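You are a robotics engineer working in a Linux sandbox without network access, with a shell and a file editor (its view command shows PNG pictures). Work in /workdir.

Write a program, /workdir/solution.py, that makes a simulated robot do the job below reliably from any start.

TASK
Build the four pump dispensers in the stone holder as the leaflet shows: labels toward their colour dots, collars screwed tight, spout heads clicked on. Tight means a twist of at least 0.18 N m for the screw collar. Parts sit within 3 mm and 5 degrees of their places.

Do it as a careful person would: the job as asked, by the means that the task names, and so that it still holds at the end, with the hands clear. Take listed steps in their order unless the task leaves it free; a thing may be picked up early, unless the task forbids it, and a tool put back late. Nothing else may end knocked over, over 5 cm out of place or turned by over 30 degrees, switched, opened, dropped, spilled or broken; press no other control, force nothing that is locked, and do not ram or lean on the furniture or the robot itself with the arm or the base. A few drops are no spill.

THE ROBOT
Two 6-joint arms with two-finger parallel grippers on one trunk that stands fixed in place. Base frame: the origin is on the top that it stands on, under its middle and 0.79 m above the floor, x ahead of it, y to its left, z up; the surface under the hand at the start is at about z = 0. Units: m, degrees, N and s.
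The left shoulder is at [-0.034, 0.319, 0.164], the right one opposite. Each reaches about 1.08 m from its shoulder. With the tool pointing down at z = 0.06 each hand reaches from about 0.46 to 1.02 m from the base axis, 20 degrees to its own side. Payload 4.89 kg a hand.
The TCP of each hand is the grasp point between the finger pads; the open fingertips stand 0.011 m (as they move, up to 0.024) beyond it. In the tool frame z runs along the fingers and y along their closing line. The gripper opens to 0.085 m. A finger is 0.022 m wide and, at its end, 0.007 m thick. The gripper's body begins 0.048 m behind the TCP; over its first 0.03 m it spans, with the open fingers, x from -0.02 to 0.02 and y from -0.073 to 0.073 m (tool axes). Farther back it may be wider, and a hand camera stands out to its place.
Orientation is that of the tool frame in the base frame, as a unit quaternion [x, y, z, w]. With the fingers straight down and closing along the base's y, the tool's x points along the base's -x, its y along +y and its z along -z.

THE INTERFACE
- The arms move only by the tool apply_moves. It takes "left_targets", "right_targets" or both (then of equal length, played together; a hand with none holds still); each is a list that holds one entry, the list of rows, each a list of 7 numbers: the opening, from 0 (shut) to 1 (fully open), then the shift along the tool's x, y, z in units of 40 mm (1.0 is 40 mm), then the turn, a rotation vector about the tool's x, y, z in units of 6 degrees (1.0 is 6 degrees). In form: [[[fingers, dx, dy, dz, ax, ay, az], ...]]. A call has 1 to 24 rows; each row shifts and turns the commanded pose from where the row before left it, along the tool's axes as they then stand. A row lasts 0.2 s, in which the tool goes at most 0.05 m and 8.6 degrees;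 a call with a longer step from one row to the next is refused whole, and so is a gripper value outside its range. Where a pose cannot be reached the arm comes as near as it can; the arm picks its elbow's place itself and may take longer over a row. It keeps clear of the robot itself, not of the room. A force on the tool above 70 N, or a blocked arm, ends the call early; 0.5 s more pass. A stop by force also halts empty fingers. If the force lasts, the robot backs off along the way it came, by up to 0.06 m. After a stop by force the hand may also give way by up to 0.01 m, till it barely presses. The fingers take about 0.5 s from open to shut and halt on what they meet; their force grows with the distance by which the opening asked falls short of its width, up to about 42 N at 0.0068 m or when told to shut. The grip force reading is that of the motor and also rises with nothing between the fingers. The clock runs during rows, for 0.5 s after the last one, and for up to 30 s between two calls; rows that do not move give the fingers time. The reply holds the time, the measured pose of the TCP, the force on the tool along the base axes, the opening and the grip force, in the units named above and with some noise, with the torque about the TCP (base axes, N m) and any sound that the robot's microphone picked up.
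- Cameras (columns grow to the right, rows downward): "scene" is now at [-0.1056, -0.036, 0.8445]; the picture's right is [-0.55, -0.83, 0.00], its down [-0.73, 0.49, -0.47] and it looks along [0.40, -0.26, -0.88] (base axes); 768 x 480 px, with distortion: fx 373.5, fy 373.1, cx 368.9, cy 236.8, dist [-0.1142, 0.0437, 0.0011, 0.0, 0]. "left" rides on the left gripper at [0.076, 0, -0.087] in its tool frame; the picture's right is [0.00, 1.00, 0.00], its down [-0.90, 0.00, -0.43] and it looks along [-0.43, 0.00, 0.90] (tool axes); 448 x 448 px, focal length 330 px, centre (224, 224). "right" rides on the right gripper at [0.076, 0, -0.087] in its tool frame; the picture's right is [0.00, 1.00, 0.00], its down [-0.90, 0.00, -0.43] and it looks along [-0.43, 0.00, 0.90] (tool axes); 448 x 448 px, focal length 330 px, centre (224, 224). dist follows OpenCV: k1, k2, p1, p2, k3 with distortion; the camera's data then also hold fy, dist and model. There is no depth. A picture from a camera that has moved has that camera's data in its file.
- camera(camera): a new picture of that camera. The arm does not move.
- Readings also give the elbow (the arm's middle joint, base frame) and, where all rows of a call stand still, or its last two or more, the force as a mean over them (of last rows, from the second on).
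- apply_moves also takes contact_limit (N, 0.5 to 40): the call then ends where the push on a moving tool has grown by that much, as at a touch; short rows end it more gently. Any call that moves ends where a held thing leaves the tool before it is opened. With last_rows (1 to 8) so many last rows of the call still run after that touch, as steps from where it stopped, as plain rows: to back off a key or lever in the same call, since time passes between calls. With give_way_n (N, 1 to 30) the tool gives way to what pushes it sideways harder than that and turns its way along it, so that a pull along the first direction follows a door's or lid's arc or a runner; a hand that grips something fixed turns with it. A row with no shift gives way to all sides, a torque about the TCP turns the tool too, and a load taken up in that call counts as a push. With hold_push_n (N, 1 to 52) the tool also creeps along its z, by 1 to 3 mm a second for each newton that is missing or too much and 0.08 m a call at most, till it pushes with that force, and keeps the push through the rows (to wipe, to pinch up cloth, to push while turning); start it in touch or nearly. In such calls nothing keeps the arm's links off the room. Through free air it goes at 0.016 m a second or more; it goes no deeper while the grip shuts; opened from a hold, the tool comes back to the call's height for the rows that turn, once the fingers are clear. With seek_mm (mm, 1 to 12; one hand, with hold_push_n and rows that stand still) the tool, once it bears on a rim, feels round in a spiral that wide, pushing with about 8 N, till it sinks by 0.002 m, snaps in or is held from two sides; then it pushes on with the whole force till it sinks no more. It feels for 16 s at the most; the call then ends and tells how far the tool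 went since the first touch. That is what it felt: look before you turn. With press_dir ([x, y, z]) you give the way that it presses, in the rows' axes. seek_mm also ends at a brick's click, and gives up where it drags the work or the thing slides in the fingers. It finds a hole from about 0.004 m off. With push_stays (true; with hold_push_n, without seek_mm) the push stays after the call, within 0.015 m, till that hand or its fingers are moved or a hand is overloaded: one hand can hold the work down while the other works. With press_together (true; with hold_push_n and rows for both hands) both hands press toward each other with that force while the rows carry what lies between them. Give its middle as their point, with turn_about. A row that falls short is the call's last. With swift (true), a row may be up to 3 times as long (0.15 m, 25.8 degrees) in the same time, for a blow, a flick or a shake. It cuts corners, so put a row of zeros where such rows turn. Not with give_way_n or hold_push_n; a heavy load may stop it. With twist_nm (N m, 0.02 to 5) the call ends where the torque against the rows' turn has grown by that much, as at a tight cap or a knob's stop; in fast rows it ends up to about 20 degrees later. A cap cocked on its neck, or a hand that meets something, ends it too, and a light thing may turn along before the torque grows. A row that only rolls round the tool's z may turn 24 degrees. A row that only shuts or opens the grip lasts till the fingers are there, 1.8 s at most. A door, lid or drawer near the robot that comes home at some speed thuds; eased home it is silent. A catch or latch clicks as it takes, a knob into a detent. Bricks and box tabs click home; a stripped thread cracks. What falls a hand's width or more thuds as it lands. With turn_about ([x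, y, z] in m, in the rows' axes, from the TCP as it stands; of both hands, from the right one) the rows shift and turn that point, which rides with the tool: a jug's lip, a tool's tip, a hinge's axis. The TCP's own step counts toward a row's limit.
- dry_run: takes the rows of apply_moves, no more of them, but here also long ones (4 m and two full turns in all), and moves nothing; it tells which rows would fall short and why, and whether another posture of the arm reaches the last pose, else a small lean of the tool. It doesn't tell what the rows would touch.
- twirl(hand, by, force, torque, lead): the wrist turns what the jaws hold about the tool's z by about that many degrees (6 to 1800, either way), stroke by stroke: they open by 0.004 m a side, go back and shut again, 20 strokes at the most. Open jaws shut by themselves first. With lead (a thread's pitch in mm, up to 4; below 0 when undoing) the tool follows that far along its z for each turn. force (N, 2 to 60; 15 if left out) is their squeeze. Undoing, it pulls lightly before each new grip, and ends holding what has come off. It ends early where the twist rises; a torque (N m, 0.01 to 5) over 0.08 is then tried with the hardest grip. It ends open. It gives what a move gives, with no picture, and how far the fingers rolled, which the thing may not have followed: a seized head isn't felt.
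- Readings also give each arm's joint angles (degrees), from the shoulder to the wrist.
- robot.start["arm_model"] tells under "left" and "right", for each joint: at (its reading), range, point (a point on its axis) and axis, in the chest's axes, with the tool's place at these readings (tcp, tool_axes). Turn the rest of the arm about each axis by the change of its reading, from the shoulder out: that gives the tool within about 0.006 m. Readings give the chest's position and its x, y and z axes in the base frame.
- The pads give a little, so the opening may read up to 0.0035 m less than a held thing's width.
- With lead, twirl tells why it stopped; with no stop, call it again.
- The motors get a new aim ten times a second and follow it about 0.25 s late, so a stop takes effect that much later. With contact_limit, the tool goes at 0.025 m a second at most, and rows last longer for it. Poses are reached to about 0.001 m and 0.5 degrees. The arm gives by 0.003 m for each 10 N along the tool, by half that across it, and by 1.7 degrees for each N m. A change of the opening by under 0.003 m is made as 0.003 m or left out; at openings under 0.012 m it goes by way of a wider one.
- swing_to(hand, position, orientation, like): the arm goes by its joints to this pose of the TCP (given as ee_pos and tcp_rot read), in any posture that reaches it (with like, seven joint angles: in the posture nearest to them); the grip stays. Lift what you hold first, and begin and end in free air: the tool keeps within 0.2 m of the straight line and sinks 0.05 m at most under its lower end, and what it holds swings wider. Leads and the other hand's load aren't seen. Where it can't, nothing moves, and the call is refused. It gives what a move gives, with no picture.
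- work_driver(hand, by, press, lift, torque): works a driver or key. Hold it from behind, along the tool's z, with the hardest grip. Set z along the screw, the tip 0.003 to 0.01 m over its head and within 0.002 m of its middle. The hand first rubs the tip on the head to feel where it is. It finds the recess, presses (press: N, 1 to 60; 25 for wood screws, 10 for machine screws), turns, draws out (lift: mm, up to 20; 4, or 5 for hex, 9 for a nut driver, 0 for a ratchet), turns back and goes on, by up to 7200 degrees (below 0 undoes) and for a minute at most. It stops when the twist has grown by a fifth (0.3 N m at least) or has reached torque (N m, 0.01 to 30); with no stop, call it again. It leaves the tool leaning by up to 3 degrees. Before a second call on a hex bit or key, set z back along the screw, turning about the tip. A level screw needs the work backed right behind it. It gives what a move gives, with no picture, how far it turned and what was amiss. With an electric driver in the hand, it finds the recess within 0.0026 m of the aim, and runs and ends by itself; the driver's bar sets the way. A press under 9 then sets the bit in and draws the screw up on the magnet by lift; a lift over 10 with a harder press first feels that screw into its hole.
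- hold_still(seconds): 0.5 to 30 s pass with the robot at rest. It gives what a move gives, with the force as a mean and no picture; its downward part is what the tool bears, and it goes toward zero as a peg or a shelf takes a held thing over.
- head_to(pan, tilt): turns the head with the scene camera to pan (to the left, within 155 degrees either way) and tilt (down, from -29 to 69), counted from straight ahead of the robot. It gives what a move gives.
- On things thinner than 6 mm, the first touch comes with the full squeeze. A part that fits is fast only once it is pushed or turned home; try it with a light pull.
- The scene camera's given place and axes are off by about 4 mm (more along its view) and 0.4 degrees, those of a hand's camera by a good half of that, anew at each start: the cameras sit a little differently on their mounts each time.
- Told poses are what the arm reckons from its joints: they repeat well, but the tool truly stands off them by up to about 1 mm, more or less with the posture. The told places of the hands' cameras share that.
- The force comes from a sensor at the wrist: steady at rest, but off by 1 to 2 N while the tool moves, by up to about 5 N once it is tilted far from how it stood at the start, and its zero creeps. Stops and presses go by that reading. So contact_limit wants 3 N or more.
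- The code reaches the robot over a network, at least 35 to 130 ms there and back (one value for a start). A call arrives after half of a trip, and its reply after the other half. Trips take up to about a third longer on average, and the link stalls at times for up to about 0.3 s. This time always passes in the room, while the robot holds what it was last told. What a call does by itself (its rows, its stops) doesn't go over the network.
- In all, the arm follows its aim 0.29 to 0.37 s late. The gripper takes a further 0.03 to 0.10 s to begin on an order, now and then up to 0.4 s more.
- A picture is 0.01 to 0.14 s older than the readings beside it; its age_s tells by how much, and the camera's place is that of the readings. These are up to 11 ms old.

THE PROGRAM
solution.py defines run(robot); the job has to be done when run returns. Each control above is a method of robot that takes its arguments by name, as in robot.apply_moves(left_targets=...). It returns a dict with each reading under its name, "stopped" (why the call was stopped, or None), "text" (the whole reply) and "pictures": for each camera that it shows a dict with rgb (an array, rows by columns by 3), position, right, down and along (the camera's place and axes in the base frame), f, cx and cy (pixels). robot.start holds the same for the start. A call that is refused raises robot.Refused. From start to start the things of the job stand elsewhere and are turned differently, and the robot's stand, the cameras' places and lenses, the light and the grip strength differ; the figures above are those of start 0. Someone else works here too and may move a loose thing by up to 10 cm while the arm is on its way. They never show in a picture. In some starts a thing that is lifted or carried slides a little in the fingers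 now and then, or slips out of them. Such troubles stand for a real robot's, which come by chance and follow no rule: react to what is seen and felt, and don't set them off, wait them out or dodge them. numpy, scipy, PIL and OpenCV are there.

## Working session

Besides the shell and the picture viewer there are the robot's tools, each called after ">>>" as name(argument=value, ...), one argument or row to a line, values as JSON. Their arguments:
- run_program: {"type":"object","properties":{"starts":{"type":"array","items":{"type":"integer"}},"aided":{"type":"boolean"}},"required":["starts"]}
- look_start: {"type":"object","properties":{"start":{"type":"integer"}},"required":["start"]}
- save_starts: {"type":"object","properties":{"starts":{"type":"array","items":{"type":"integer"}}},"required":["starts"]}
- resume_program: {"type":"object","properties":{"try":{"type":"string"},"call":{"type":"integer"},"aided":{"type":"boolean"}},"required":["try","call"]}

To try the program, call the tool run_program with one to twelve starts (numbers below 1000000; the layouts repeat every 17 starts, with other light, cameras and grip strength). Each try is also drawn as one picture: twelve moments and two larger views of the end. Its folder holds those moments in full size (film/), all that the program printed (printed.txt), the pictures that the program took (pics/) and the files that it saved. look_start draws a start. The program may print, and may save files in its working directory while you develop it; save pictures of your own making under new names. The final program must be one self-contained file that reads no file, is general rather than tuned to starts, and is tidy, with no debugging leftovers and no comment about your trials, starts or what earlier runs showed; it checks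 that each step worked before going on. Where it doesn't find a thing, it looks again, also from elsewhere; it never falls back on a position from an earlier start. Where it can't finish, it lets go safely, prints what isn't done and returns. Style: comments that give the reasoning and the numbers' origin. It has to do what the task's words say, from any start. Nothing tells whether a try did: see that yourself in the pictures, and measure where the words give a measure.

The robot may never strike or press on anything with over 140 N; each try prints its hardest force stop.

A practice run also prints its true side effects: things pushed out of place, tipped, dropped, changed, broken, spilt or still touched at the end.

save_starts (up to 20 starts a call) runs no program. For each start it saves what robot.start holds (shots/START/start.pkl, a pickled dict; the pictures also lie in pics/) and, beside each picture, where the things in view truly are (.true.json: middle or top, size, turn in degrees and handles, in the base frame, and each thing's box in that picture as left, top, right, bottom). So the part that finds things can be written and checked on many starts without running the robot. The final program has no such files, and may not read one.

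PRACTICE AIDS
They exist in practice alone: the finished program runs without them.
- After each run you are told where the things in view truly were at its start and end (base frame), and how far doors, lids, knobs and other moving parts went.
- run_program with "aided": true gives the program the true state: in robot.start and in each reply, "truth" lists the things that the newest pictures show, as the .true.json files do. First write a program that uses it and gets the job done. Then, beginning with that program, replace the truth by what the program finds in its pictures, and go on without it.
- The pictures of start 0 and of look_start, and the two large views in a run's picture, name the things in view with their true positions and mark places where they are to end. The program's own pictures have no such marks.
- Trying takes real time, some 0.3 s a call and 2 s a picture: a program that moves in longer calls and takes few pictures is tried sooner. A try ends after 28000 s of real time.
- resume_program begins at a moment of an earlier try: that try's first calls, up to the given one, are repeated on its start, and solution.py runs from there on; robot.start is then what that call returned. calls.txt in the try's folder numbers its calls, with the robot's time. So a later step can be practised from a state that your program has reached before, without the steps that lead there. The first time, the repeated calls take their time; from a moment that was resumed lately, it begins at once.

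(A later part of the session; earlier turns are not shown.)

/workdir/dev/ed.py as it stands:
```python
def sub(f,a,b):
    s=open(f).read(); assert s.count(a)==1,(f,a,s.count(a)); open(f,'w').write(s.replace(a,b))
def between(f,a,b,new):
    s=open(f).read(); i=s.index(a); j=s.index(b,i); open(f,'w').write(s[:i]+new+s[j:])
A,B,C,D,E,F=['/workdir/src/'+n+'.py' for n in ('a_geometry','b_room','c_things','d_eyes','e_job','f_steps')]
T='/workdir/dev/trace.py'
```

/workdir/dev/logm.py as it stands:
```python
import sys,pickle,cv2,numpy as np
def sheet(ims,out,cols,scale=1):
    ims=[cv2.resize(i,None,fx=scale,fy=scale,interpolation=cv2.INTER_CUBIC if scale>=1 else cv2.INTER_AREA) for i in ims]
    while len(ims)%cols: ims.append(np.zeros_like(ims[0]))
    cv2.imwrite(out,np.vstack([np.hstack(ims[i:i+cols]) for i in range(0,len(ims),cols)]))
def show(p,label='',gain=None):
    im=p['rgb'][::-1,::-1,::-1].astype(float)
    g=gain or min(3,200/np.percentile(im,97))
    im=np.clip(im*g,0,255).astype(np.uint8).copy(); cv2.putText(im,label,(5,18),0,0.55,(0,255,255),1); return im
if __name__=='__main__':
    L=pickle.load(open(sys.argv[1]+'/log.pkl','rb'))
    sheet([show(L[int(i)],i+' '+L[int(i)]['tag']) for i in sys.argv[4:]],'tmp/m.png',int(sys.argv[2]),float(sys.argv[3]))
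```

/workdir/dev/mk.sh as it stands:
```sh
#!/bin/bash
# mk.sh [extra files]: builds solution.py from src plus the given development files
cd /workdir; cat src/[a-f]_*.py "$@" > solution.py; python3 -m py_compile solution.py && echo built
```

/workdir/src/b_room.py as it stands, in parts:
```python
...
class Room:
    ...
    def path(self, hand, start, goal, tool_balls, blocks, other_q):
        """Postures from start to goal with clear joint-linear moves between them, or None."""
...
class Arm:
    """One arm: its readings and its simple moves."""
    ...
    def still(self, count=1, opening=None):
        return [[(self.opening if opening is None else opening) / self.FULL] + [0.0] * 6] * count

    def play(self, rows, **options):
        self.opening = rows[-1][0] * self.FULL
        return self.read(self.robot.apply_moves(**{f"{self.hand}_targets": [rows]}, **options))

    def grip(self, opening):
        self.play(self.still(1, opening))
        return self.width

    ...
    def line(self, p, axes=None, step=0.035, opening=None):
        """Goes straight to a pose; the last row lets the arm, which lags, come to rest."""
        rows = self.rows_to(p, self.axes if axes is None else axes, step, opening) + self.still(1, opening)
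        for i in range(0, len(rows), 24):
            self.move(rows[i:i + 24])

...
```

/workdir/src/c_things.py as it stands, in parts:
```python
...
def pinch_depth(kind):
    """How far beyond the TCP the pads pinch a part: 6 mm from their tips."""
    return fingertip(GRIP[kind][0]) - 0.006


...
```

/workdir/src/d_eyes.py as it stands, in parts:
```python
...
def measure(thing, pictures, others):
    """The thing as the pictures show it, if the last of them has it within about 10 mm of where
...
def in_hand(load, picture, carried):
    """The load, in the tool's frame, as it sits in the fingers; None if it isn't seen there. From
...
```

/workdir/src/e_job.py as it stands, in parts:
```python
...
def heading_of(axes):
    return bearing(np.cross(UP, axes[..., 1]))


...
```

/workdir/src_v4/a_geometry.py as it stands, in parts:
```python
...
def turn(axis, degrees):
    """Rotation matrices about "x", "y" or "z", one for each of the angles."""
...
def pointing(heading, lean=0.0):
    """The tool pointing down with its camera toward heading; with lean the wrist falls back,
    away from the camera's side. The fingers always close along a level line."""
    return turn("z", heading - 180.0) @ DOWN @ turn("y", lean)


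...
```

>>> run_program(
  starts=[10,11],
  aided=true,
)

```text
start 10: the program ran to its end; ended at 1500 s after 496 calls; force stops 0; side effects: none; picture: runs/026_start10/film.png
truly, at the start (base frame, m): stone holder middle [0.254, -0.209, 0.016], turned 179.0 degrees; square bottle middle [0.42, 0.079, 0.053], turned -90.0 degrees; square bottle middle [0.24, 0.145, 0.053], turned -178.0 degrees; square bottle middle [0.379, 0.165, 0.053], turned -50.0 degrees; square bottle middle [0.343, 0.079, 0.053], turned -90.0 degrees; dip tube pump middle [0.338, -0.393, 0.06], turned -90.0 degrees; dip tube pump middle [0.404, -0.393, 0.06], turned -90.0 degrees; spout head middle [0.265, 0.222, 0.01], turned 153.0 degrees; screw collar middle [0.272, -0.335, 0.015], turned -90.0 degrees; spout head middle [0.188, -0.005, 0.01], turned -171.0 degrees; spout head middle [0.183, 0.209, 0.01], turned 79.0 degrees; screw collar middle [0.404, -0.335, 0.015], turned -90.0 degrees; spout head middle [0.219, -0.059, 0.01], turned -103.0 degrees; bottle cap middle [0.559, -0.143, 0.185], turned -88.0 degrees; bottle cap middle [0.561, -0.024, 0.15], turned -87.0 degrees; flip lid middle [0.535, 0.102, 0.179], turned to -0.0 degrees (shut 0.0, open 150.0)
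truly, at the end (base frame, m): stone holder middle [0.254, -0.209, 0.016], turned 179.0 degrees; square bottle middle [0.42, 0.079, 0.053], turned -90.0 degrees; square bottle middle [0.24, 0.145, 0.053], turned -178.0 degrees; square bottle middle [0.379, 0.165, 0.053], turned -50.0 degrees; square bottle middle [0.352, 0.063, 0.053], turned -94.0 degrees; dip tube pump middle [0.206, -0.393, 0.06], turned -90.0 degrees; dip tube pump middle [0.272, -0.393, 0.06], turned -90.0 degrees; dip tube pump middle [0.338, -0.393, 0.06], turned -90.0 degrees; dip tube pump middle [0.404, -0.393, 0.06], turned -90.0 degrees; screw collar middle [0.206, -0.335, 0.015], turned -90.0 degrees; spout head middle [0.265, 0.222, 0.01], turned 153.0 degrees; screw collar middle [0.176, -0.108, 0.009], turned -28.0 degrees; spout head middle [0.139, 0.029, 0.01], turned -132.0 degrees; screw collar middle [0.316, -0.483, 0.009], turned -27.0 degrees; spout head middle [0.334, -0.055, 0.01], turned -139.0 degrees; screw collar middle [0.372, -0.328, 0.015], turned -117.0 degrees
truly, parts that move: flip lid turns from 0 (shut) to 150 (open) degrees: -0 at the start, -0 to -0 on the way, -0 at the end
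y-0 tilt177 sc 0.94
      collar [ 521.7 -437.5   17.1] y63 tilt94 sc 0.51
      collar [ 416.2 -314.8   21.7] y89 tilt102 sc 0.49
  search collar pic[125, 126] 8s 
      collar [ 240.9 -277.8   17.9] y-0 tilt178 sc 0.93
  EXAMINE #455 t1397 collar [ 240.5 -276.8   23.1] y-0 tilt177 -> collar [ 240.9 -277.8   17.9] y-0 tilt178 fallen True sc 0.93 ERR [-0.3  0.4  0.4] truetilt 180
    TRUE [([206, -335, 15], 0), ([241, -278, 9], 180), ([316, -483, 9], 0), ([372, -328, 15], 0)]
    spots [[414, -107], [399, -17], [175, -107], [204, -2], [414, -62], [309, 132], [279, -107], [339, -122], [160, -32], [279, 72], [204, 72]]
PICK #457 t1409 left collar [ 240.9 -277.8   17.9] y-0 tilt178 heading 90 lean -15 cost 70 -> None collar [ 175.  -107.7   20. ] y135 tilt180 cpu 1464 real 2365
    measure pic[128] collar moved [-0.1  0.8  0.7] -0 sc 0.93 ERR [-0.3  1.2  1.1] truetilt 180
    feel #460 t1421 False off [ 0.4 -0.1  0.9] f [ 0.9 -0.6  0.3] w 46.2
    measure pic[128, 129] collar moved [-0.2 -0.3 -0.9] -1 sc 0.76 ERR [-0.3  0.8  0.2] truetilt 180
    feel #463 t1424 False off [-0.3  0.2 -0.2] f [ 0.3 -0.1  0.6] w 46.2
    feel #465 t1427 False off [-0.3  0.2  0.3] f [ 0.8 -0.7  1.2] w 46.2
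    in_hand pic130 moved [-0.2 -0.5 -0. ] turn [-0.   0.7  0. ] sc 0.40 ERR [0.1 0.5 0.1] truetilt 180
    feel #471 t1444 True off [ 0.6 -0.3 12.3] f [ 0.4 -1.3  0.7] w 30.3
  QUARTER #471 t1444
    in_hand pic131 moved [ 0.2 -0.  -0.1] turn [-0.1 -2.5 -0.1] sc 0.60 ERR [ 0.4  0.7 -0.3] truetilt 180
    feel #478 t1455 True off [-0.2 -0.1 12.2] f [ 1.2 -1.   0.7] w 30.3
  QUARTER #478 t1455
    in_hand pic132 moved [-0.5  0.1  0.1] turn [0.  0.1 0. ] sc 0.83 ERR [0.1 0.7 0.4] truetilt 90
    feel #485 t1468 True off [ 0.2 -0.5 12.6] f [ 0.8 -1.5  1. ] w 29.6
  search collar pic[133, 134] 9s 
      collar [ 176.3 -107.4    1.4] y-85 sc 0.82
    measure pic[133, 134] collar moved [-0.  -0.1 -1.4] 0 sc 0.81 ERR [ 0.3  0.4 -0.5]
  EXAMINE #492 t1481 collar [ 175.4 -108.8    0.6] y135 -> collar [ 176.3 -107.6    0. ] y-85 fallen False sc 0.77 ERR [ 0.3  0.4 -0.5]
DRILL collar ok #492 t1481 cpu 1475 real 2428
Not done: no bottle in place 1; no pump in place 1; no collar in place 1; no head in place 1; no bottle in place 2; no pump in place 2; no collar in place 2; no head in place 2; no bottle in place 3; no pump in place 3; no collar in place 3; no head in place 3; no bottle in place 4; no pump in place 4; no collar in place 4; no head in place 4.
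END #496 t1500 cpu 1475 real 2437

start 11: the program ran to its end; ended at 1063 s after 314 calls; force stops 0; side effects: none; picture: runs/026_start11/film.png
truly, at the start (base frame, m): stone holder middle [0.295, -0.231, 0.016], turned -94.0 degrees; square bottle middle [0.42, -0.021, 0.053], turned -90.0 degrees; square bottle middle [0.339, 0.072, 0.053], turned -176.0 degrees; square bottle middle [0.42, 0.057, 0.053], turned -90.0 degrees; square bottle middle [0.318, -0.017, 0.053], turned -120.0 degrees; dip tube pump middle [0.404, -0.493, 0.06], turned -90.0 degrees; spout head middle [0.164, 0.126, 0.01], turned -141.0 degrees; screw collar middle [0.184, -0.379, 0.009], turned 70.0 degrees; spout head middle [0.194, -0.099, 0.01], turned -149.0 degrees; screw collar middle [0.338, -0.435, 0.015], turned -90.0 degrees; spout head middle [0.189, 0.044, 0.016], turned -81.0 degrees; spout head middle [0.207, -0.21, 0.01], turned 7.0 degrees; flip lid middle [0.535, 0.002, 0.179], turned to -0.0 degrees (shut 0.0, open 150.0); bottle cap middle [0.561, -0.124, 0.15], turned -87.0 degrees; bottle cap middle [0.559, -0.243, 0.185], turned -88.0 degrees; lotion bottle middle [0.535, 0.002, 0.087], turned -90.0 degrees
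truly, at the end (base frame, m): stone holder middle [0.295, -0.231, 0.016], turned -94.0 degrees; square bottle middle [0.423, -0.021, 0.053], turned -91.0 degrees; square bottle middle [0.343, 0.073, 0.053], turned -177.0 degrees; square bottle middle [0.16, -0.149, 0.047], turned -130.0 degrees; square bottle middle [0.321, -0.016, 0.053], turned -121.0 degrees; dip tube pump middle [0.206, -0.493, 0.06], turned -90.0 degrees; dip tube pump middle [0.272, -0.493, 0.06], turned -90.0 degrees; dip tube pump middle [0.338, -0.493, 0.06], turned -91.0 degrees; dip tube pump middle [0.404, -0.493, 0.06], turned -90.0 degrees; screw collar middle [0.279, -0.411, 0.017], turned -108.0 degrees; spout head middle [0.235, -0.004, 0.016], turned -121.0 degrees; screw collar middle [0.184, -0.379, 0.009], turned 70.0 degrees; spout head middle [0.194, -0.099, 0.01], turned -149.0 degrees; screw collar middle [0.338, -0.435, 0.015], turned -90.0 degrees; spout head middle [0.216, 0.026, 0.016], turned -86.0 degrees; screw collar middle [0.37, -0.546, 0.013], turned -63.0 degrees
truly, parts that move: flip lid turns from 0 (shut) to 150 (open) degrees: -0 at the start, -0 to -0 on the way, -0 at the end
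16], 0), ([194, -99, 10], 0), ([216, 26, 16], 0), ([192, -134, 10], 180)]
    spots [[160, -268], [414, -238], [414, -193], [189, -238], [160, -313], [399, -343], [414, -148]]
Trouble: drill: no spot plan.
  TIDY #280 t984 [ 279.9 -141.8  301.9]
DRILL head FAILED #281 t985 cpu 1061 real 1643
PICK #281 t985 left collar [ 206.1 -435.3    6.5] y0 heading 220 lean 25 cost 23 -> 3 collar [ 287.8 -333.2   91. ] y-44 cpu 1062 real 1643
    measure pic[84] collar moved [-0.5 -0.3 -0.5] 0 sc 0.78 ERR [-0.4 -0.6 -0.5]
    feel #284 t994 False off [-0.   0.6 -0.3] f [ 1.1  1.6 -0.9] w 46.0
    measure pic[84, 85] collar moved [0.2 0.4 0. ] 0 sc 0.83 ERR [-0.2 -0.3 -0.5]
    feel #287 t997 False off [-0.5 -0.1  0.6] f [ 0.5  1.9 -1. ] w 46.0
    feel #289 t1000 False off [0.3 0.4 0.9] f [ 0.8  1.7 -0.7] w 46.0
    in_hand pic86 moved [-0.3 -0.3  0.1] turn [-0.1  0.6 -0. ] sc 0.83 ERR [-0.4 -0.5 -0.4]
DROP #293 t1006 collar [ 250.4 -391.1  138.9] y-21 tilt2
      #294 t1007 apply_moves ['heard: thud']
Trouble: a collar slipped out of the fingers.
  TIDY #296 t1009 [ 256.6 -388.7  168.8]
  search collar pic[87] 8s 
      collar [ 370.6 -549.    20.8] y90 tilt163 sc 0.85
      collar [ 282.5 -409.6    2.6] y-0 tilt11 sc 0.80
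      collar [ 204.8 -386.    16.1] y4 tilt88 sc 0.56
  search collar pic[88, 89] 8s 
      collar [ 372.1 -520.8   33.1] y-90 tilt52 sc 0.51
  EXAMINE #304 t1027 collar [ 370.6 -549.    20.8] y90 tilt163 -> False
  search collar pic[90, 91] 9s 
      collar [ 278.5 -409.8    8.8] y-84 tilt8 sc 0.87
    measure pic[90, 91] collar moved [ 0.4 -2.5 -2.8] 0 sc 0.61 ERR [-0.1 -1.3 -2.5] truetilt 8
  EXAMINE #308 t1041 collar [ 282.5 -409.6    2.6] y-0 tilt11 -> collar [ 278.5 -409.8    8.8] y-84 tilt8 fallen True sc 0.87 ERR [-0.5 -0.   0.2] truetilt 8
    TRUE [([279, -411, 17], 8), ([184, -379, 9], 0), ([338, -435, 15], 0), ([370, -546, 13], 161)]
    spots [[160, -268], [414, -223], [399, -343], [414, -178], [189, -238], [160, -313], [414, -133], [414, -268]]
Trouble: drill: no spot plan.
  TIDY #310 t1054 [ 280.5 -142.   301.6]
DRILL collar FAILED #311 t1058 cpu 1093 real 1721
Not done: no bottle in place 1; no pump in place 1; no collar in place 1; no head in place 1; no bottle in place 2; no pump in place 2; no collar in place 2; no head in place 2; no bottle in place 3; no pump in place 3; no collar in place 3; no head in place 3; no bottle in place 4; no pump in place 4; no collar in place 4; no head in place 4.
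END #314 t1063 cpu 1093 real 1725
```

```bash
cd /workdir; cat > dev/drill.sh <<'E'
#!/bin/bash
sed -n '/^PICK/,$p' /workdir/runs/$1/printed.txt | grep -v "spots\|^    feel\|^    read\|^    in_hand.*moved\|^    measure.*moved\|snap\|TIDY\|heard: thud'\]$\|slipped out\|^    screw\|gauge\|^Not done" | sed 's/ cpu [0-9]* real [0-9]*//; s/heading/h/; s/   */  /g' | cut -c1-${2:-170} | uniq -c | sed 's/^ *1 //'
E
chmod +x dev/drill.sh; dev/drill.sh 026_start10 | grep -v "^  search\|^  [a-z]* \[" ; echo; dev/drill.sh 026_start11 | grep -v "^  search\|^  [a-z]* \["; grep -h "  search" runs/026_start1[01]/printed.txt | awk '{printf "%s%s ", substr($2,1,1), $NF}'
```

```text
PICK #19 t72 left head [190.8 -14.2  -0.9] y-171 h 99 lean 0 cost 1 -> 0 head [ 357.1 -211.3  122.5] y179
DROP #31 t91 head [255.2 -96.1 153.1] y-175
  EXAMINE #42 t113 head [ 261.8 -134.2  23.7] y174 tilt175 -> head [ 261.9 -135.1  20.1] y175 tilt175 fallen True sc 0.71 ERR [0.6 0.4 0.5] 4 truetilt 180
  TRUE [([265, 222, 10], 0), ([261, -146, 10], 180), ([183, 209, 10], 0), ([219, -59, 10], 0)]
PICK #44 t124 right head [ 261.9 -135.1  20.1] y175 tilt175 h 265 lean -0 cost 47 -> None head [340.  -62.7  23. ] y-140 tilt180
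  QUARTER #60 t162
  QUARTER #67 t175
Trouble: the fingers did not close on a head.
  EXAMINE #80 t210 head [361.3 -90.6  23.3] y-106 tilt179 -> head [361.5 -91.3  19.3] y-108 tilt176 fallen True sc 0.70 ERR [-0.5  1.2 -0.4] -2 truetilt 180
  TRUE [([265, 222, 10], 0), ([372, -95, 10], 180), ([183, 209, 10], 0), ([219, -59, 10], 0)]
PICK #82 t220 left head [361.5 -91.3  19.3] y-108 tilt176 h 162 lean -0 cost 37 -> None head [160.  -2.7  23. ] y-153 tilt180
  QUARTER #96 t250
  QUARTER #103 t261
  in_hand pic27 NONE (no truth)
  EXAMINE #116 t283 head [160.8  -3.4  -2.1] y-155 -> False
Trouble: a head did not stay where it was put.
  EXAMINE #124 t312 head [147.3  21.3  3. ] y-133 tilt3 -> head [146.3  22.6  -0. ] y-132 fallen False sc 0.83 ERR [-0.1  0.3  0. ] -0
  TRUE [([265, 222, 10], 0), ([139, 29, 10], 0), ([183, 209, 10], 0), ([219, -59, 10], 0)]
  EXAMINE #145 t401 head [212.7 366.7  11.7] y-177 tilt87 -> False
  EXAMINE #150 t419 head [275.3 220.7  14. ] y-85 tilt97 -> False
  EXAMINE #154 t456 head [ 157.8 -191.9  38.9] y176 tilt69 -> False
  EXAMINE #158 t472 head [ 138.4 -209.5  46.3] y-9 tilt109 -> False
  TRUE [([265, 222, 10], 0), ([139, 29, 10], 0), ([183, 209, 10], 0)]
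Trouble: drill: not found.
DRILL head ok #159 t484
PICK #159 t484 left collar [ 404.9 -334.7  6. ] y0 h 250 lean 0 cost 5 -> 3 collar [ 153.2 -206.8  91. ] y-141
DROP #171 t503 collar [ 372.3 -328.  134.8] y-17
  EXAMINE #183 t525 collar [ 373.5 -326.5  1.7] y-0 -> collar [ 372.6 -327.6  6. ] y52 fallen False sc 0.82 ERR [ 0.6  0.4 -0.5]
  TRUE [([206, -335, 15], 0), ([272, -335, 15], 0), ([316, -483, 9], 0), ([372, -328, 15], 0)]
  TRUE [([206, -335, 15], 0), ([272, -335, 15], 0), ([316, -483, 9], 0), ([372, -328, 15], 0)]
Trouble: drill: not found.
DRILL collar ok #200 t602
PICK #200 t602 left head [173.5 211.3  0.4] y80 h 170 lean 15 cost 20 -> 2 head [ 221.2 -208.3  122.5] y179
DROP #215 t632 head [258.1  43.6 169.3] y126 tilt10
  EXAMINE #227 t664 head [250.5  51.8  14.3] y110 tilt91 -> head [249.4  50.9  16.2] y108 tilt90 fallen True sc 0.74 ERR [0.8 0.5 1.7] -7 truetilt 90
  TRUE [([265, 222, 10], 0), ([139, 29, 10], 0), ([255, 63, 14], 90)]
PICK #230 t688 right head [249.4  50.9  16.2] y108 tilt90 h 288 lean -0 cost 61 -> None head [345.4 -71.1  12.9] y123 tilt90
  QUARTER #245 t726
  EXAMINE #260 t756 head [340.7 -61.2  19.9] y-59 tilt179 -> head [339.  -58.8  19.4] y-64 tilt177 fallen True sc 0.68 ERR [ 0.4  0.4 -0.4] 1 truetilt 180
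PICK #262 t770 right head [339.  -58.8  19.4] y-64 tilt177 h 206 lean -0 cost 44 -> None head [ 175.  -107.7  23. ] y-79 tilt180
  QUARTER #278 t809
  QUARTER #285 t821
  in_hand pic77 NONE (no truth)
  EXAMINE #300 t853 head [ 176.  -105.6  -3.4] y-81 -> False
Trouble: a head did not stay where it was put.
  EXAMINE #308 t885 head [ 148.8 -108.2  3.8] y-111 tilt9 -> head [ 148.5 -109.3  0. ] y-110 fallen False sc 0.91 ERR [0.  1.1 0. ] -1
  TRUE [([265, 222, 10], 0), ([139, 29, 10], 0), ([139, -107, 10], 0), ([219, -59, 10], 0)]
  EXAMINE #325 t937 head [ 512.6 -745.6  23.1] y-157 tilt176 -> False
  EXAMINE #325 t937 head [ 510.7 -705.4  23.4] y-152 tilt177 -> False
  EXAMINE #325 t937 head [-44.  438.5  11.4] y-99 tilt86 -> False
  TRUE [([265, 222, 10], 0), ([139, 29, 10], 0), ([139, -107, 10], 0)]
Trouble: drill: not found.
DRILL head ok #326 t968
PICK #326 t968 right bottle [344.1  79.8  5.8] y-90 h 180 lean 0 cost 3 -> 0 bottle [ 357.1 -211.3  10. ] y179
DROP #337 t990 bottle [351.3  62.4 131.8] y-94
  EXAMINE #350 t1020 bottle [354.4  63.8  6.7] y86 tilt2 -> bottle [351.7  63.4  6. ] y86 fallen False sc 0.83 ERR [-0.3  0.4 -0.5] 180
  TRUE [([420, 79, 53], 0), ([240, 145, 53], 0), ([379, 165, 53], 0), ([352, 63, 53], 0)]
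  TRUE [([420, 79, 53], 0), ([240, 145, 53], 0), ([379, 165, 53], 0), ([352, 63, 53], 0)]
Trouble: drill: not found.
DRILL bottle ok #369 t1122
PICK #373 t1132 left head [ 148.5 -109.3  0. ] y-110 h 160 lean 0 cost 2 -> 1 head [ 289.1 -209.8  122.5] y179
DROP #385 t1153 head [ 228.5 -175.4  148.9] y-152
  EXAMINE #400 t1222 head [-64.7 294.  24.4] y10 tilt179 -> False
  EXAMINE #400 t1222 head [541.  289.9  14.6] y148 tilt89 -> False
  EXAMINE #404 t1232 head [-95.1 304.5  14.3] y111 tilt94 -> False
  EXAMINE #410 t1280 head [ 229.1 -177.6  31.9] y-152 tilt8 -> head [ 229.7 -180.  33.2] y-154 tilt4 fallen True sc 0.67 ERR [-0.1 -0.6  1. ] -1
  TRUE [([265, 222, 10], 0), ([139, 29, 10], 0), ([226, -170, 42], 0), ([219, -59, 10], 0)]
PICK #412 t1306 left head [ 229.7 -180.  33.2] y-154 tilt4 h 116 lean -0 cost 12 -> None head [340.  -62.7  3. ] y-139
  EXAMINE #432 t1344 head [339.9 -61.7  0.1] y-139 -> head [340.5 -62.7  0. ] y-139 fallen False sc 0.84 ERR [-0.1 -0.2  0. ] 0
DRILL head ok #432 t1344
PICK #432 t1344 left collar [ 272.9 -334.6  6.6] y0 h 250 lean 0 cost 4 -> 2 collar [ 221.2 -208.3  91. ] y-131
DROP #444 t1379 collar [ 239.6 -252.9  154.1] y-88
  EXAMINE #455 t1397 collar [ 240.5 -276.8  23.1] y-0 tilt177 -> collar [ 240.9 -277.8  17.9] y-0 tilt178 fallen True sc 0.93 ERR [-0.3  0.4  0.4] truetilt 180
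  TRUE [([206, -335, 15], 0), ([241, -278, 9], 180), ([316, -483, 9], 0), ([372, -328, 15], 0)]
PICK #457 t1409 left collar [ 240.9 -277.8  17.9] y-0 tilt178 h 90 lean -15 cost 70 -> None collar [ 175.  -107.7  20. ] y135 tilt180
  QUARTER #471 t1444
  QUARTER #478 t1455
  EXAMINE #492 t1481 collar [ 175.4 -108.8  0.6] y135 -> collar [ 176.3 -107.6  0. ] y-85 fallen False sc 0.77 ERR [ 0.3  0.4 -0.5]
DRILL collar ok #492 t1481
END #496 t1500

PICK #20 t76 left head [170.2 117.3  0.7] y-141 h 129 lean 0 cost 1 -> 1 head [ 296.9 -197.5  122.5] y-94
DROP #32 t97 head [239.4  -7.6 175.9] y-121
  EXAMINE #43 t118 head [243.3  -9.3  4.3] y-122 tilt3 -> head [243.3  -9.6  6. ] y-121 fallen False sc 0.80 ERR [-0.3 -0.4  0. ] -0
  TRUE [([235, -4, 16], 0), ([194, -99, 10], 0), ([193, 47, 16], 0), ([207, -210, 10], 0)]
  EXAMINE #66 t212 head [205.5 276.1  13.6] y-91 tilt97 -> False
  TRUE [([235, -4, 16], 0), ([194, -99, 10], 0), ([193, 47, 16], 0), ([207, -210, 10], 0)]
Trouble: drill: not found.
DRILL head ok #67 t243
PICK #67 t243 right collar [ 363.4 -561.3  1.4] y0 h 260 lean 0 cost 3 -> 3 collar [ 287.8 -333.2  91. ] y-94
DROP #82 t276 collar [ 361.9 -480.4  143. ] y-29
  EXAMINE #91 t295 collar [ 519.5 -697.4  18.8] y41 tilt96 -> False
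  EXAMINE #95 t303 collar [ 207.2 -551.7  18.3] y-9 tilt93 -> False
  EXAMINE #95 t303 collar [ 522.  -510.7  20. ] y58 tilt95 -> False
  EXAMINE #104 t344 collar [ 228.8 -743.9  18.9] y3 tilt93 -> False
  EXAMINE #112 t371 collar [ 373.  -546.6  19.4] y0 tilt170 -> False
  EXAMINE #133 t465 collar [  81.  -754.  17.6] y47 tilt86 -> False
  TRUE [([206, -435, 15], 0), ([184, -379, 9], 0), ([338, -435, 15], 0), ([370, -546, 13], 161)]
  EXAMINE #156 t587 collar [  38.8 -725.2  16.5] y-25 tilt87 -> collar [  66.3 -715.5  34.7] y176 tilt50 fallen True sc 0.61 (no truth)
  TRUE [([206, -435, 15], 0), ([184, -379, 9], 0), ([338, -435, 15], 0), ([370, -546, 13], 161)]
DRILL collar FAILED #156 t587
PICK #156 t587 right head [198.8  45.5  6.5] y-81 h 189 lean 0 cost 2 -> 0 head [ 301.5 -129.7  122.5] y-94
DROP #168 t615 head [224.2  25.4 134.2] y-83
  EXAMINE #181 t652 head [227.4  25.5  3. ] y-87 tilt4 -> head [226.1  26.3  6. ] y-86 fallen False sc 0.83 ERR [ 0.1 -0.4  0. ] -0
  TRUE [([235, -4, 16], 0), ([194, -99, 10], 0), ([216, 26, 16], 0), ([207, -210, 10], 0)]
  TRUE [([235, -4, 16], 0), ([194, -99, 10], 0), ([216, 26, 16], 0)]
Trouble: drill: not found.
DRILL head ok #199 t734
PICK #199 t734 right bottle [421.4  56.8  5.3] y-88 h -88 lean 0 cost 3 -> 2 bottle [ 292.4 -265.4  10. ] y-94
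DROP #211 t759 bottle [417.3 -49.  166.5] y-91
  EXAMINE #224 t790 bottle [422.4 -69.2  25.8] y77 tilt89 -> bottle [422.8 -71.5  20.7] y78 tilt90 fallen True sc 0.73 ERR [ 0.2 -1.  -1. ] -179 truetilt 90
  TRUE [([423, -21, 53], 0), ([343, 73, 53], 0), ([413, -116, 22], 90), ([321, -16, 53], 0)]
PICK #226 t824 left bottle [422.8 -71.5  20.7] y78 tilt90 h 258 lean -0 cost 62 -> None bottle [ 191.1 -113.7  24.8] y48 tilt90
  QUARTER #239 t859
  EXAMINE #252 t880 bottle [ 160.3 -149.7  -0.5] y-41 -> bottle [ 160.  -149.2  0. ] y50 fallen False sc 0.72 ERR [-0.  -0.2 -0.5] -179
DRILL bottle ok #252 t880
PICK #255 t917 left head [ 205.4 -200.8  0.2] y8 h 98 lean 0 cost 6 -> 2 head [ 292.4 -265.4  122.5] y-94
DROP #267 t937 head [ 208.7 -202.7  128.7] y4
  EXAMINE #278 t964 head [ 200.1 -141.2  24.6] y46 tilt179 -> head [ 199.  -140.  21.3] y44 tilt174 fallen True sc 0.82 ERR [0.1 0.1 0.5] -2 truetilt 180
  TRUE [([235, -4, 16], 0), ([194, -99, 10], 0), ([216, 26, 16], 0), ([192, -134, 10], 180)]
Trouble: drill: no spot plan.
DRILL head FAILED #281 t985
PICK #281 t985 left collar [ 206.1 -435.3  6.5] y0 h 220 lean 25 cost 23 -> 3 collar [ 287.8 -333.2  91. ] y-44
DROP #293 t1006 collar [ 250.4 -391.1  138.9] y-21 tilt2
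  EXAMINE #304 t1027 collar [ 370.6 -549.  20.8] y90 tilt163 -> False
  EXAMINE #308 t1041 collar [ 282.5 -409.6  2.6] y-0 tilt11 -> collar [ 278.5 -409.8  8.8] y-84 tilt8 fallen True sc 0.87 ERR [-0.5 -0.  0.2] truetilt 8
  TRUE [([279, -411, 17], 8), ([184, -379, 9], 0), ([338, -435, 15], 0), ([370, -546, 13], 161)]
Trouble: drill: no spot plan.
DRILL collar FAILED #311 t1058
END #314 t1063
h14s b12s p5s c2s h20s h9s h9s h8s h8s h6s h10s h8s h60s h7s h10s h122s h11s h10s c5s c6s c29s c65s h15s h16s h12s h9s h10s h12s h123s h0s h0s h0s h135s b8s b33s b78s b340s h9s h34s h1s h0s h5s h56s h20s h12s c5s c8s c9s h14s b14s p2s c4s h20s h9s h8s h103s h10s h172s c4s c0s c5s c0s c8s c6s c5s c14s c38s c3s c42s c52s c3s h14s h14s h122s h212s b8s b35s b31s h16s h17s c8s c8s c9s 
```

```bash
cd /workdir; export OMP_NUM_THREADS=1; grep -A12 "QUARTER #60\|QUARTER #96\|QUARTER #278" runs/026_start10/printed.txt | cut -c1-150 | grep -v "^  search\|^      head"; grep -B12 "EXAMINE #156\|EXAMINE #112" runs/026_start11/printed.txt | cut -c1-150 | grep -A4 "search"; python3 dev/logm.py runs/026_start10 4 1 17 18 19 20 26 27 76 77; cp tmp/m.png tmp/m1.png
```

```text
  QUARTER #60 t162
    in_hand pic18 moved [-0.9  1.2 -0. ] turn [0.4 0.  0.7] sc 0.55 ERR [-0.9  1.3  2. ] -0 truetilt 180
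    feel #67 t175 True off [-0.   0.3 10. ] f [-0.2  0.8  2.8] w 20.0
  QUARTER #67 t175
Trouble: the fingers did not close on a head.
  TIDY #71 t181 [351.5 -75.2  25.9]
  EXAMINE #80 t210 head [361.3 -90.6  23.3] y-106 tilt179 -> head [361.5 -91.3  19.3] y-108 tilt176 fallen True sc 0.70 ERR [-0.5  1.2 -0.4] -2 trueti
    TRUE [([265, 222, 10], 0), ([372, -95, 10], 180), ([183, 209, 10], 0), ([219, -59, 10], 0)]
    spots [[399, -17], [324, -17], [160, -2], [175, -107], [279, -107], [294, -62], [204, -2], [309, 147], [264, 72], [204, 72]]
--
  QUARTER #96 t250
    in_hand pic26 moved [ 0.1 -0.2  0.1] turn [ 0.7  1.6 -0.8] sc 0.74 ERR [ 0.3 -0.5 -1.2] -1 truetilt 179
    feel #103 t261 True off [ 0.3 -0.7 12.5] f [ 0.3 -0.2 -0.6] w 20.0
  QUARTER #103 t261
    in_hand pic27 NONE (no truth)
    feel #110 t274 True off [-0.1 -0.2  9.8] f [ 0.3 -0.6 -0.6] w 18.5
  EXAMINE #116 t283 head [160.8  -3.4  -2.1] y-155 -> False
Trouble: a head did not stay where it was put.
  TIDY #116 t283 [169.4   1.2 135.8]
--
  QUARTER #278 t809
    in_hand pic76 moved [-0.5 -0.2  0.1] turn [-0.4  0.8  0.5] sc 0.71 ERR [-0.1 -0.5 -2.1] -2 truetilt 179
    feel #285 t821 True off [-0.2  0.7 12. ] f [0.6 2.4 1.6] w 20.0
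  QUARTER #285 t821
    in_hand pic77 NONE (no truth)
    feel #292 t834 True off [0.4 0.3 8.5] f [0.8 2.8 2. ] w 18.1
  EXAMINE #300 t853 head [ 176.  -105.6   -3.4] y-81 -> False
Trouble: a head did not stay where it was put.
  TIDY #300 t853 [173.4 -96.7 133.9]
  search collar pic[27, 28] 5s 
      collar [ 237.4 -552.7    2.1] y171 tilt75 sc 0.52
  EXAMINE #95 t303 collar [ 207.2 -551.7   18.3] y-9 tilt93 -> False
  search collar pic[] 0s 
  EXAMINE #95 t303 collar [ 522.  -510.7   20. ] y58 tilt95 -> False
  search collar pic[26, 29] 8s 
      collar [ 228.8 -743.9   18.9] y3 tilt93 sc 0.50
      collar [ 373.  -546.6   19.4] y0 tilt170 sc 0.50
  search collar pic[30, 31] 6s 
  EXAMINE #104 t344 collar [ 228.8 -743.9   18.9] y3 tilt93 -> False
  search collar pic[32, 33] 5s 
      collar [ 368.7 -557.4   14.6] y90 tilt128 sc 0.58
  EXAMINE #112 t371 collar [ 373.  -546.6   19.4] y0 tilt170 -> False
  search collar pic[26, 29] 14s 
  search collar pic[34, 35, 36, 37, 38, 39, 40] 38s 
      collar [  81.  -754.    17.6] y47 tilt86 sc 0.49
  search collar pic[41] 3s 
  EXAMINE #133 t465 collar [  81.  -754.    17.6] y47 tilt86 -> False
  search collar pic[34, 35, 36, 37, 38, 39, 40] 42s 
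    TRUE [([206, -435, 15], 0), ([184, -379, 9], 0), ([338, -435, 15], 0), ([370, -546, 13], 161)]
  search collar pic[42, 43, 44, 45, 46, 47, 48] 52s 
      collar [  38.8 -725.2   16.5] y-25 tilt87 sc 0.53
  search collar pic[49] 3s 
      collar [  66.3 -715.5   34.7] y176 tilt50 sc 0.61
  EXAMINE #156 t587 collar [  38.8 -725.2   16.5] y-25 tilt87 -> collar [  66.3 -715.5   34.7] y176 tilt50 fallen True sc 0.61 (no truth)
```

View /workdir/tmp/m1.png

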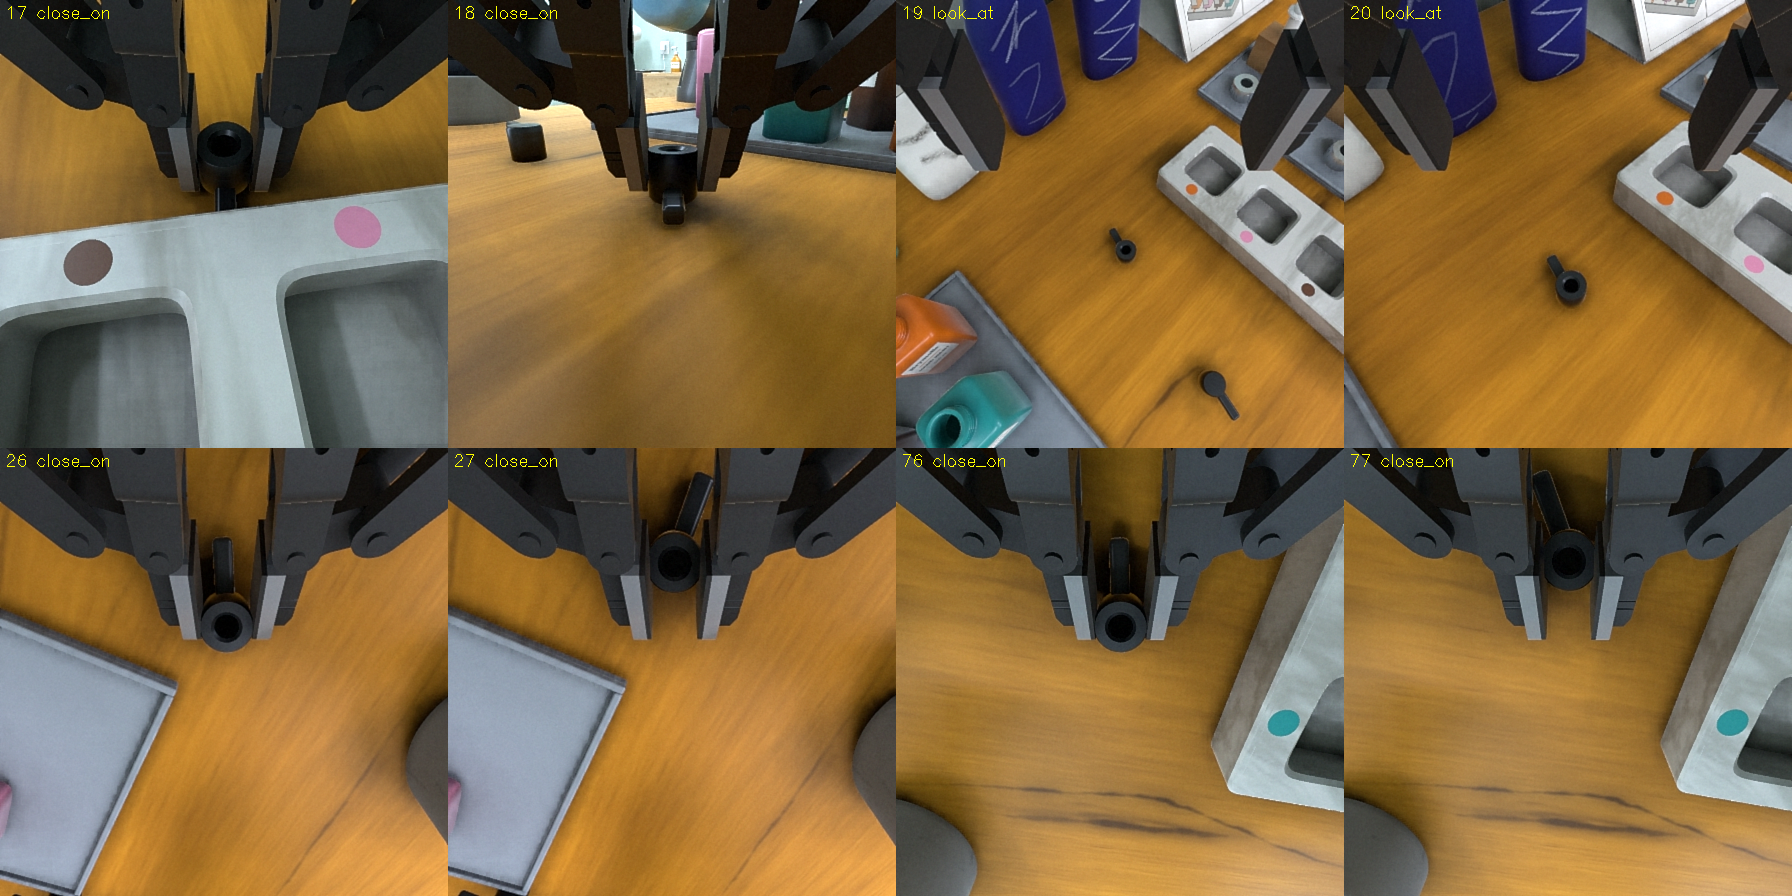

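```bash
cd /workdir; sed -n '100,106p' runs/026_start10/calls.txt | cut -c1-200; cat > dev/x2.py <<'E'

def run(robot):
    import pickle
    a = Arm(robot, 'left'); a.opening = 0
    np.set_printoptions(precision=1, suppress=True)
    pics = []
    def truth(tag):
        d = robot.camera(camera='left'); pics.append(dict(d['pictures']['left'], tag=tag))
        print(tag, 'w %.1f' % (a.width * 1e3), a.p * 1e3, [(t['centre'], t['yaw'], t['tilt']) for t in d['truth'] if t['name'] == 'spout head' and np.hypot(t['centre'][0] - a.p[0], t['centre'][1] - a.p[1]) < 0.05])
    truth('held')
    a.grip(0.024); truth('open')
    a.play(a.still(3)); truth('wait')
    pinch = a.p + pinch_depth('head') * a.axes[:, 2]; h = heading_of(a.axes)
    for lean in (-28, -16, -4, 10, 25, 50):
        ax = pointing(h, lean); a.line(pinch - pinch_depth('head') * ax[:, 2], ax); truth('lean %d' % lean)
    pickle.dump(pics, open('log.pkl', 'wb'))
E
dev/mk.sh dev/x2.py
```

```text
100 254.3 s camera
101 255.7 s apply_moves
102 259.2 s apply_moves
103 261.4 s apply_moves
104 262.5 s apply_moves
105 265.9 s apply_moves
106 267.0 s apply_moves
built
```

>>> resume_program(
  try="026_start10",
  call=103,
  aided=true,
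)

```text
start 10: the program ran to its end; ended at 272 s after 17 calls; force stops 0; side effects: none; picture: runs/027_start10/film.png
truly, at the start (base frame, m): stone holder middle [0.254, -0.209, 0.016], turned 179.0 degrees; square bottle middle [0.42, 0.079, 0.053], turned -90.0 degrees; square bottle middle [0.24, 0.145, 0.053], turned -178.0 degrees; square bottle middle [0.379, 0.165, 0.053], turned -50.0 degrees; square bottle middle [0.343, 0.079, 0.053], turned -90.0 degrees; dip tube pump middle [0.338, -0.393, 0.06], turned -90.0 degrees; dip tube pump middle [0.404, -0.393, 0.06], turned -90.0 degrees; spout head middle [0.265, 0.222, 0.01], turned 153.0 degrees; screw collar middle [0.272, -0.335, 0.015], turned -90.0 degrees; spout head middle [0.188, -0.005, 0.01], turned -171.0 degrees; spout head middle [0.183, 0.209, 0.01], turned 79.0 degrees; screw collar middle [0.404, -0.335, 0.015], turned -90.0 degrees; spout head middle [0.219, -0.059, 0.01], turned -103.0 degrees; bottle cap middle [0.559, -0.143, 0.185], turned -88.0 degrees; bottle cap middle [0.561, -0.024, 0.15], turned -87.0 degrees; flip lid middle [0.535, 0.102, 0.179], turned to -0.0 degrees (shut 0.0, open 150.0)
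truly, at the end (base frame, m): stone holder middle [0.254, -0.209, 0.016], turned 179.0 degrees; square bottle middle [0.42, 0.079, 0.053], turned -90.0 degrees; square bottle middle [0.24, 0.145, 0.053], turned -178.0 degrees; square bottle middle [0.379, 0.165, 0.053], turned -50.0 degrees; square bottle middle [0.343, 0.079, 0.053], turned -90.0 degrees; dip tube pump middle [0.206, -0.393, 0.06], turned -90.0 degrees; dip tube pump middle [0.272, -0.393, 0.06], turned -90.0 degrees; dip tube pump middle [0.338, -0.393, 0.06], turned -90.0 degrees; dip tube pump middle [0.404, -0.393, 0.06], turned -90.0 degrees; screw collar middle [0.206, -0.335, 0.015], turned -90.0 degrees; screw collar middle [0.272, -0.335, 0.015], turned -90.0 degrees; spout head middle [0.177, -0.032, 0.01], turned -142.0 degrees; screw collar middle [0.316, -0.483, 0.009], turned -27.0 degrees; spout head middle [0.183, 0.209, 0.01], turned 79.0 degrees; screw collar middle [0.404, -0.335, 0.015], turned -90.0 degrees; spout board middle [0.315, 0.118, 0.005], turned -90.0 degrees
truly, parts that move: flip lid turns from 0 (shut) to 150 (open) degrees: -0 at the start, -0 to -0 on the way, -0 at the end
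held w 20.0 [152.7  12.3  28.6] [([0.16, -0.002, 0.02], -154.0, 88)]
open w 23.7 [152.6  12.3  28.5] [([0.165, 0.0, 0.02], -153.0, 90)]
wait w 23.7 [152.6  12.3  28.6] [([0.165, 0.0, 0.02], -153.0, 90)]
lean -28 w 23.7 [154.3   9.6  30.8] [([0.166, -0.001, 0.019], -154.0, 90)]
lean -16 w 23.7 [156.2   6.6  32.7] [([0.167, -0.001, 0.019], -156.0, 90)]
lean -4 w 23.7 [157.1   2.6  32.9] [([0.167, -0.003, 0.019], -155.0, 89)]
lean 10 w 23.7 [160.3  -1.3  32.3] [([0.169, -0.006, 0.02], -153.0, 96)]
lean 25 w 23.7 [160.9  -4.9  32.4] [([0.17, -0.009, 0.021], -148.0, 105)]
lean 50 w 23.7 [164.3 -10.7  26.6] [([0.177, -0.032, 0.01], -142.0, 180)]
```

```bash
cd /workdir; python3 - <<'E'
import sys; sys.path.insert(0,'/workdir/dev')
from ed import *
sub('/workdir/dev/x2.py',"""    for lean in (-28, -16, -4, 10, 25, 50):
        ax = pointing(h, lean); a.line(pinch - pinch_depth('head') * ax[:, 2], ax); truth('lean %d' % lean)
""","""    back = -turn('z', h)[:, 0]
    a.line(a.p + 0.014 * back); truth('slid')
    ax = pointing(h, 50); a.line(pinch - 0.004 * back - pinch_depth('head') * ax[:, 2], ax); truth('lean 50')
    a.grip(0); truth('shut')
""")
E
dev/mk.sh dev/x2.py; python3 dev/logm.py runs/026_start11 4 1 26 29 32 33 87 88 89 49; cp tmp/m.png tmp/m1.png
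```

```text
built
```

>>> resume_program(
  try="026_start10",
  call=103,
  aided=true,
)

```text
start 10: the program ran to its end; ended at 270 s after 11 calls; force stops 0; side effects: pd head1 is still touched; picture: runs/028_start10/film.png
truly, at the start (base frame, m): stone holder middle [0.254, -0.209, 0.016], turned 179.0 degrees; square bottle middle [0.42, 0.079, 0.053], turned -90.0 degrees; square bottle middle [0.24, 0.145, 0.053], turned -178.0 degrees; square bottle middle [0.379, 0.165, 0.053], turned -50.0 degrees; square bottle middle [0.343, 0.079, 0.053], turned -90.0 degrees; dip tube pump middle [0.338, -0.393, 0.06], turned -90.0 degrees; dip tube pump middle [0.404, -0.393, 0.06], turned -90.0 degrees; spout head middle [0.265, 0.222, 0.01], turned 153.0 degrees; screw collar middle [0.272, -0.335, 0.015], turned -90.0 degrees; spout head middle [0.188, -0.005, 0.01], turned -171.0 degrees; spout head middle [0.183, 0.209, 0.01], turned 79.0 degrees; screw collar middle [0.404, -0.335, 0.015], turned -90.0 degrees; spout head middle [0.219, -0.059, 0.01], turned -103.0 degrees; bottle cap middle [0.559, -0.143, 0.185], turned -88.0 degrees; bottle cap middle [0.561, -0.024, 0.15], turned -87.0 degrees; flip lid middle [0.535, 0.102, 0.179], turned to -0.0 degrees (shut 0.0, open 150.0)
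truly, at the end (base frame, m): stone holder middle [0.254, -0.209, 0.016], turned 179.0 degrees; square bottle middle [0.42, 0.079, 0.053], turned -90.0 degrees; square bottle middle [0.24, 0.145, 0.053], turned -178.0 degrees; square bottle middle [0.379, 0.165, 0.053], turned -50.0 degrees; square bottle middle [0.343, 0.079, 0.053], turned -90.0 degrees; dip tube pump middle [0.206, -0.393, 0.06], turned -90.0 degrees; dip tube pump middle [0.272, -0.393, 0.06], turned -90.0 degrees; dip tube pump middle [0.338, -0.393, 0.06], turned -90.0 degrees; dip tube pump middle [0.404, -0.393, 0.06], turned -90.0 degrees; screw collar middle [0.206, -0.335, 0.015], turned -90.0 degrees; screw collar middle [0.272, -0.335, 0.015], turned -90.0 degrees; spout head middle [0.158, -0.005, 0.02], turned -156.0 degrees; screw collar middle [0.316, -0.483, 0.009], turned -27.0 degrees; spout head middle [0.183, 0.209, 0.01], turned 79.0 degrees; screw collar middle [0.404, -0.335, 0.015], turned -90.0 degrees; spout board middle [0.315, 0.118, 0.005], turned -90.0 degrees
truly, parts that move: flip lid turns from 0 (shut) to 150 (open) degrees: -0 at the start, -0 to -0 on the way, -0 at the end
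held w 20.0 [152.7  12.3  28.6] [([0.16, -0.002, 0.02], -154.0, 88)]
open w 23.7 [152.6  12.3  28.6] [([0.157, -0.004, 0.02], -154.0, 89)]
wait w 23.7 [152.6  12.3  28.6] [([0.156, -0.004, 0.02], -154.0, 89)]
slid w 23.7 [158.8   0.2  28.5] [([0.158, -0.007, 0.02], -151.0, 90)]
lean 50 w 23.7 [161.9  -7.2  26.9] [([0.158, -0.007, 0.02], -151.0, 90)]
shut w 19.6 [161.9  -7.3  26.8] [([0.158, -0.005, 0.02], -156.0, 89)]
```

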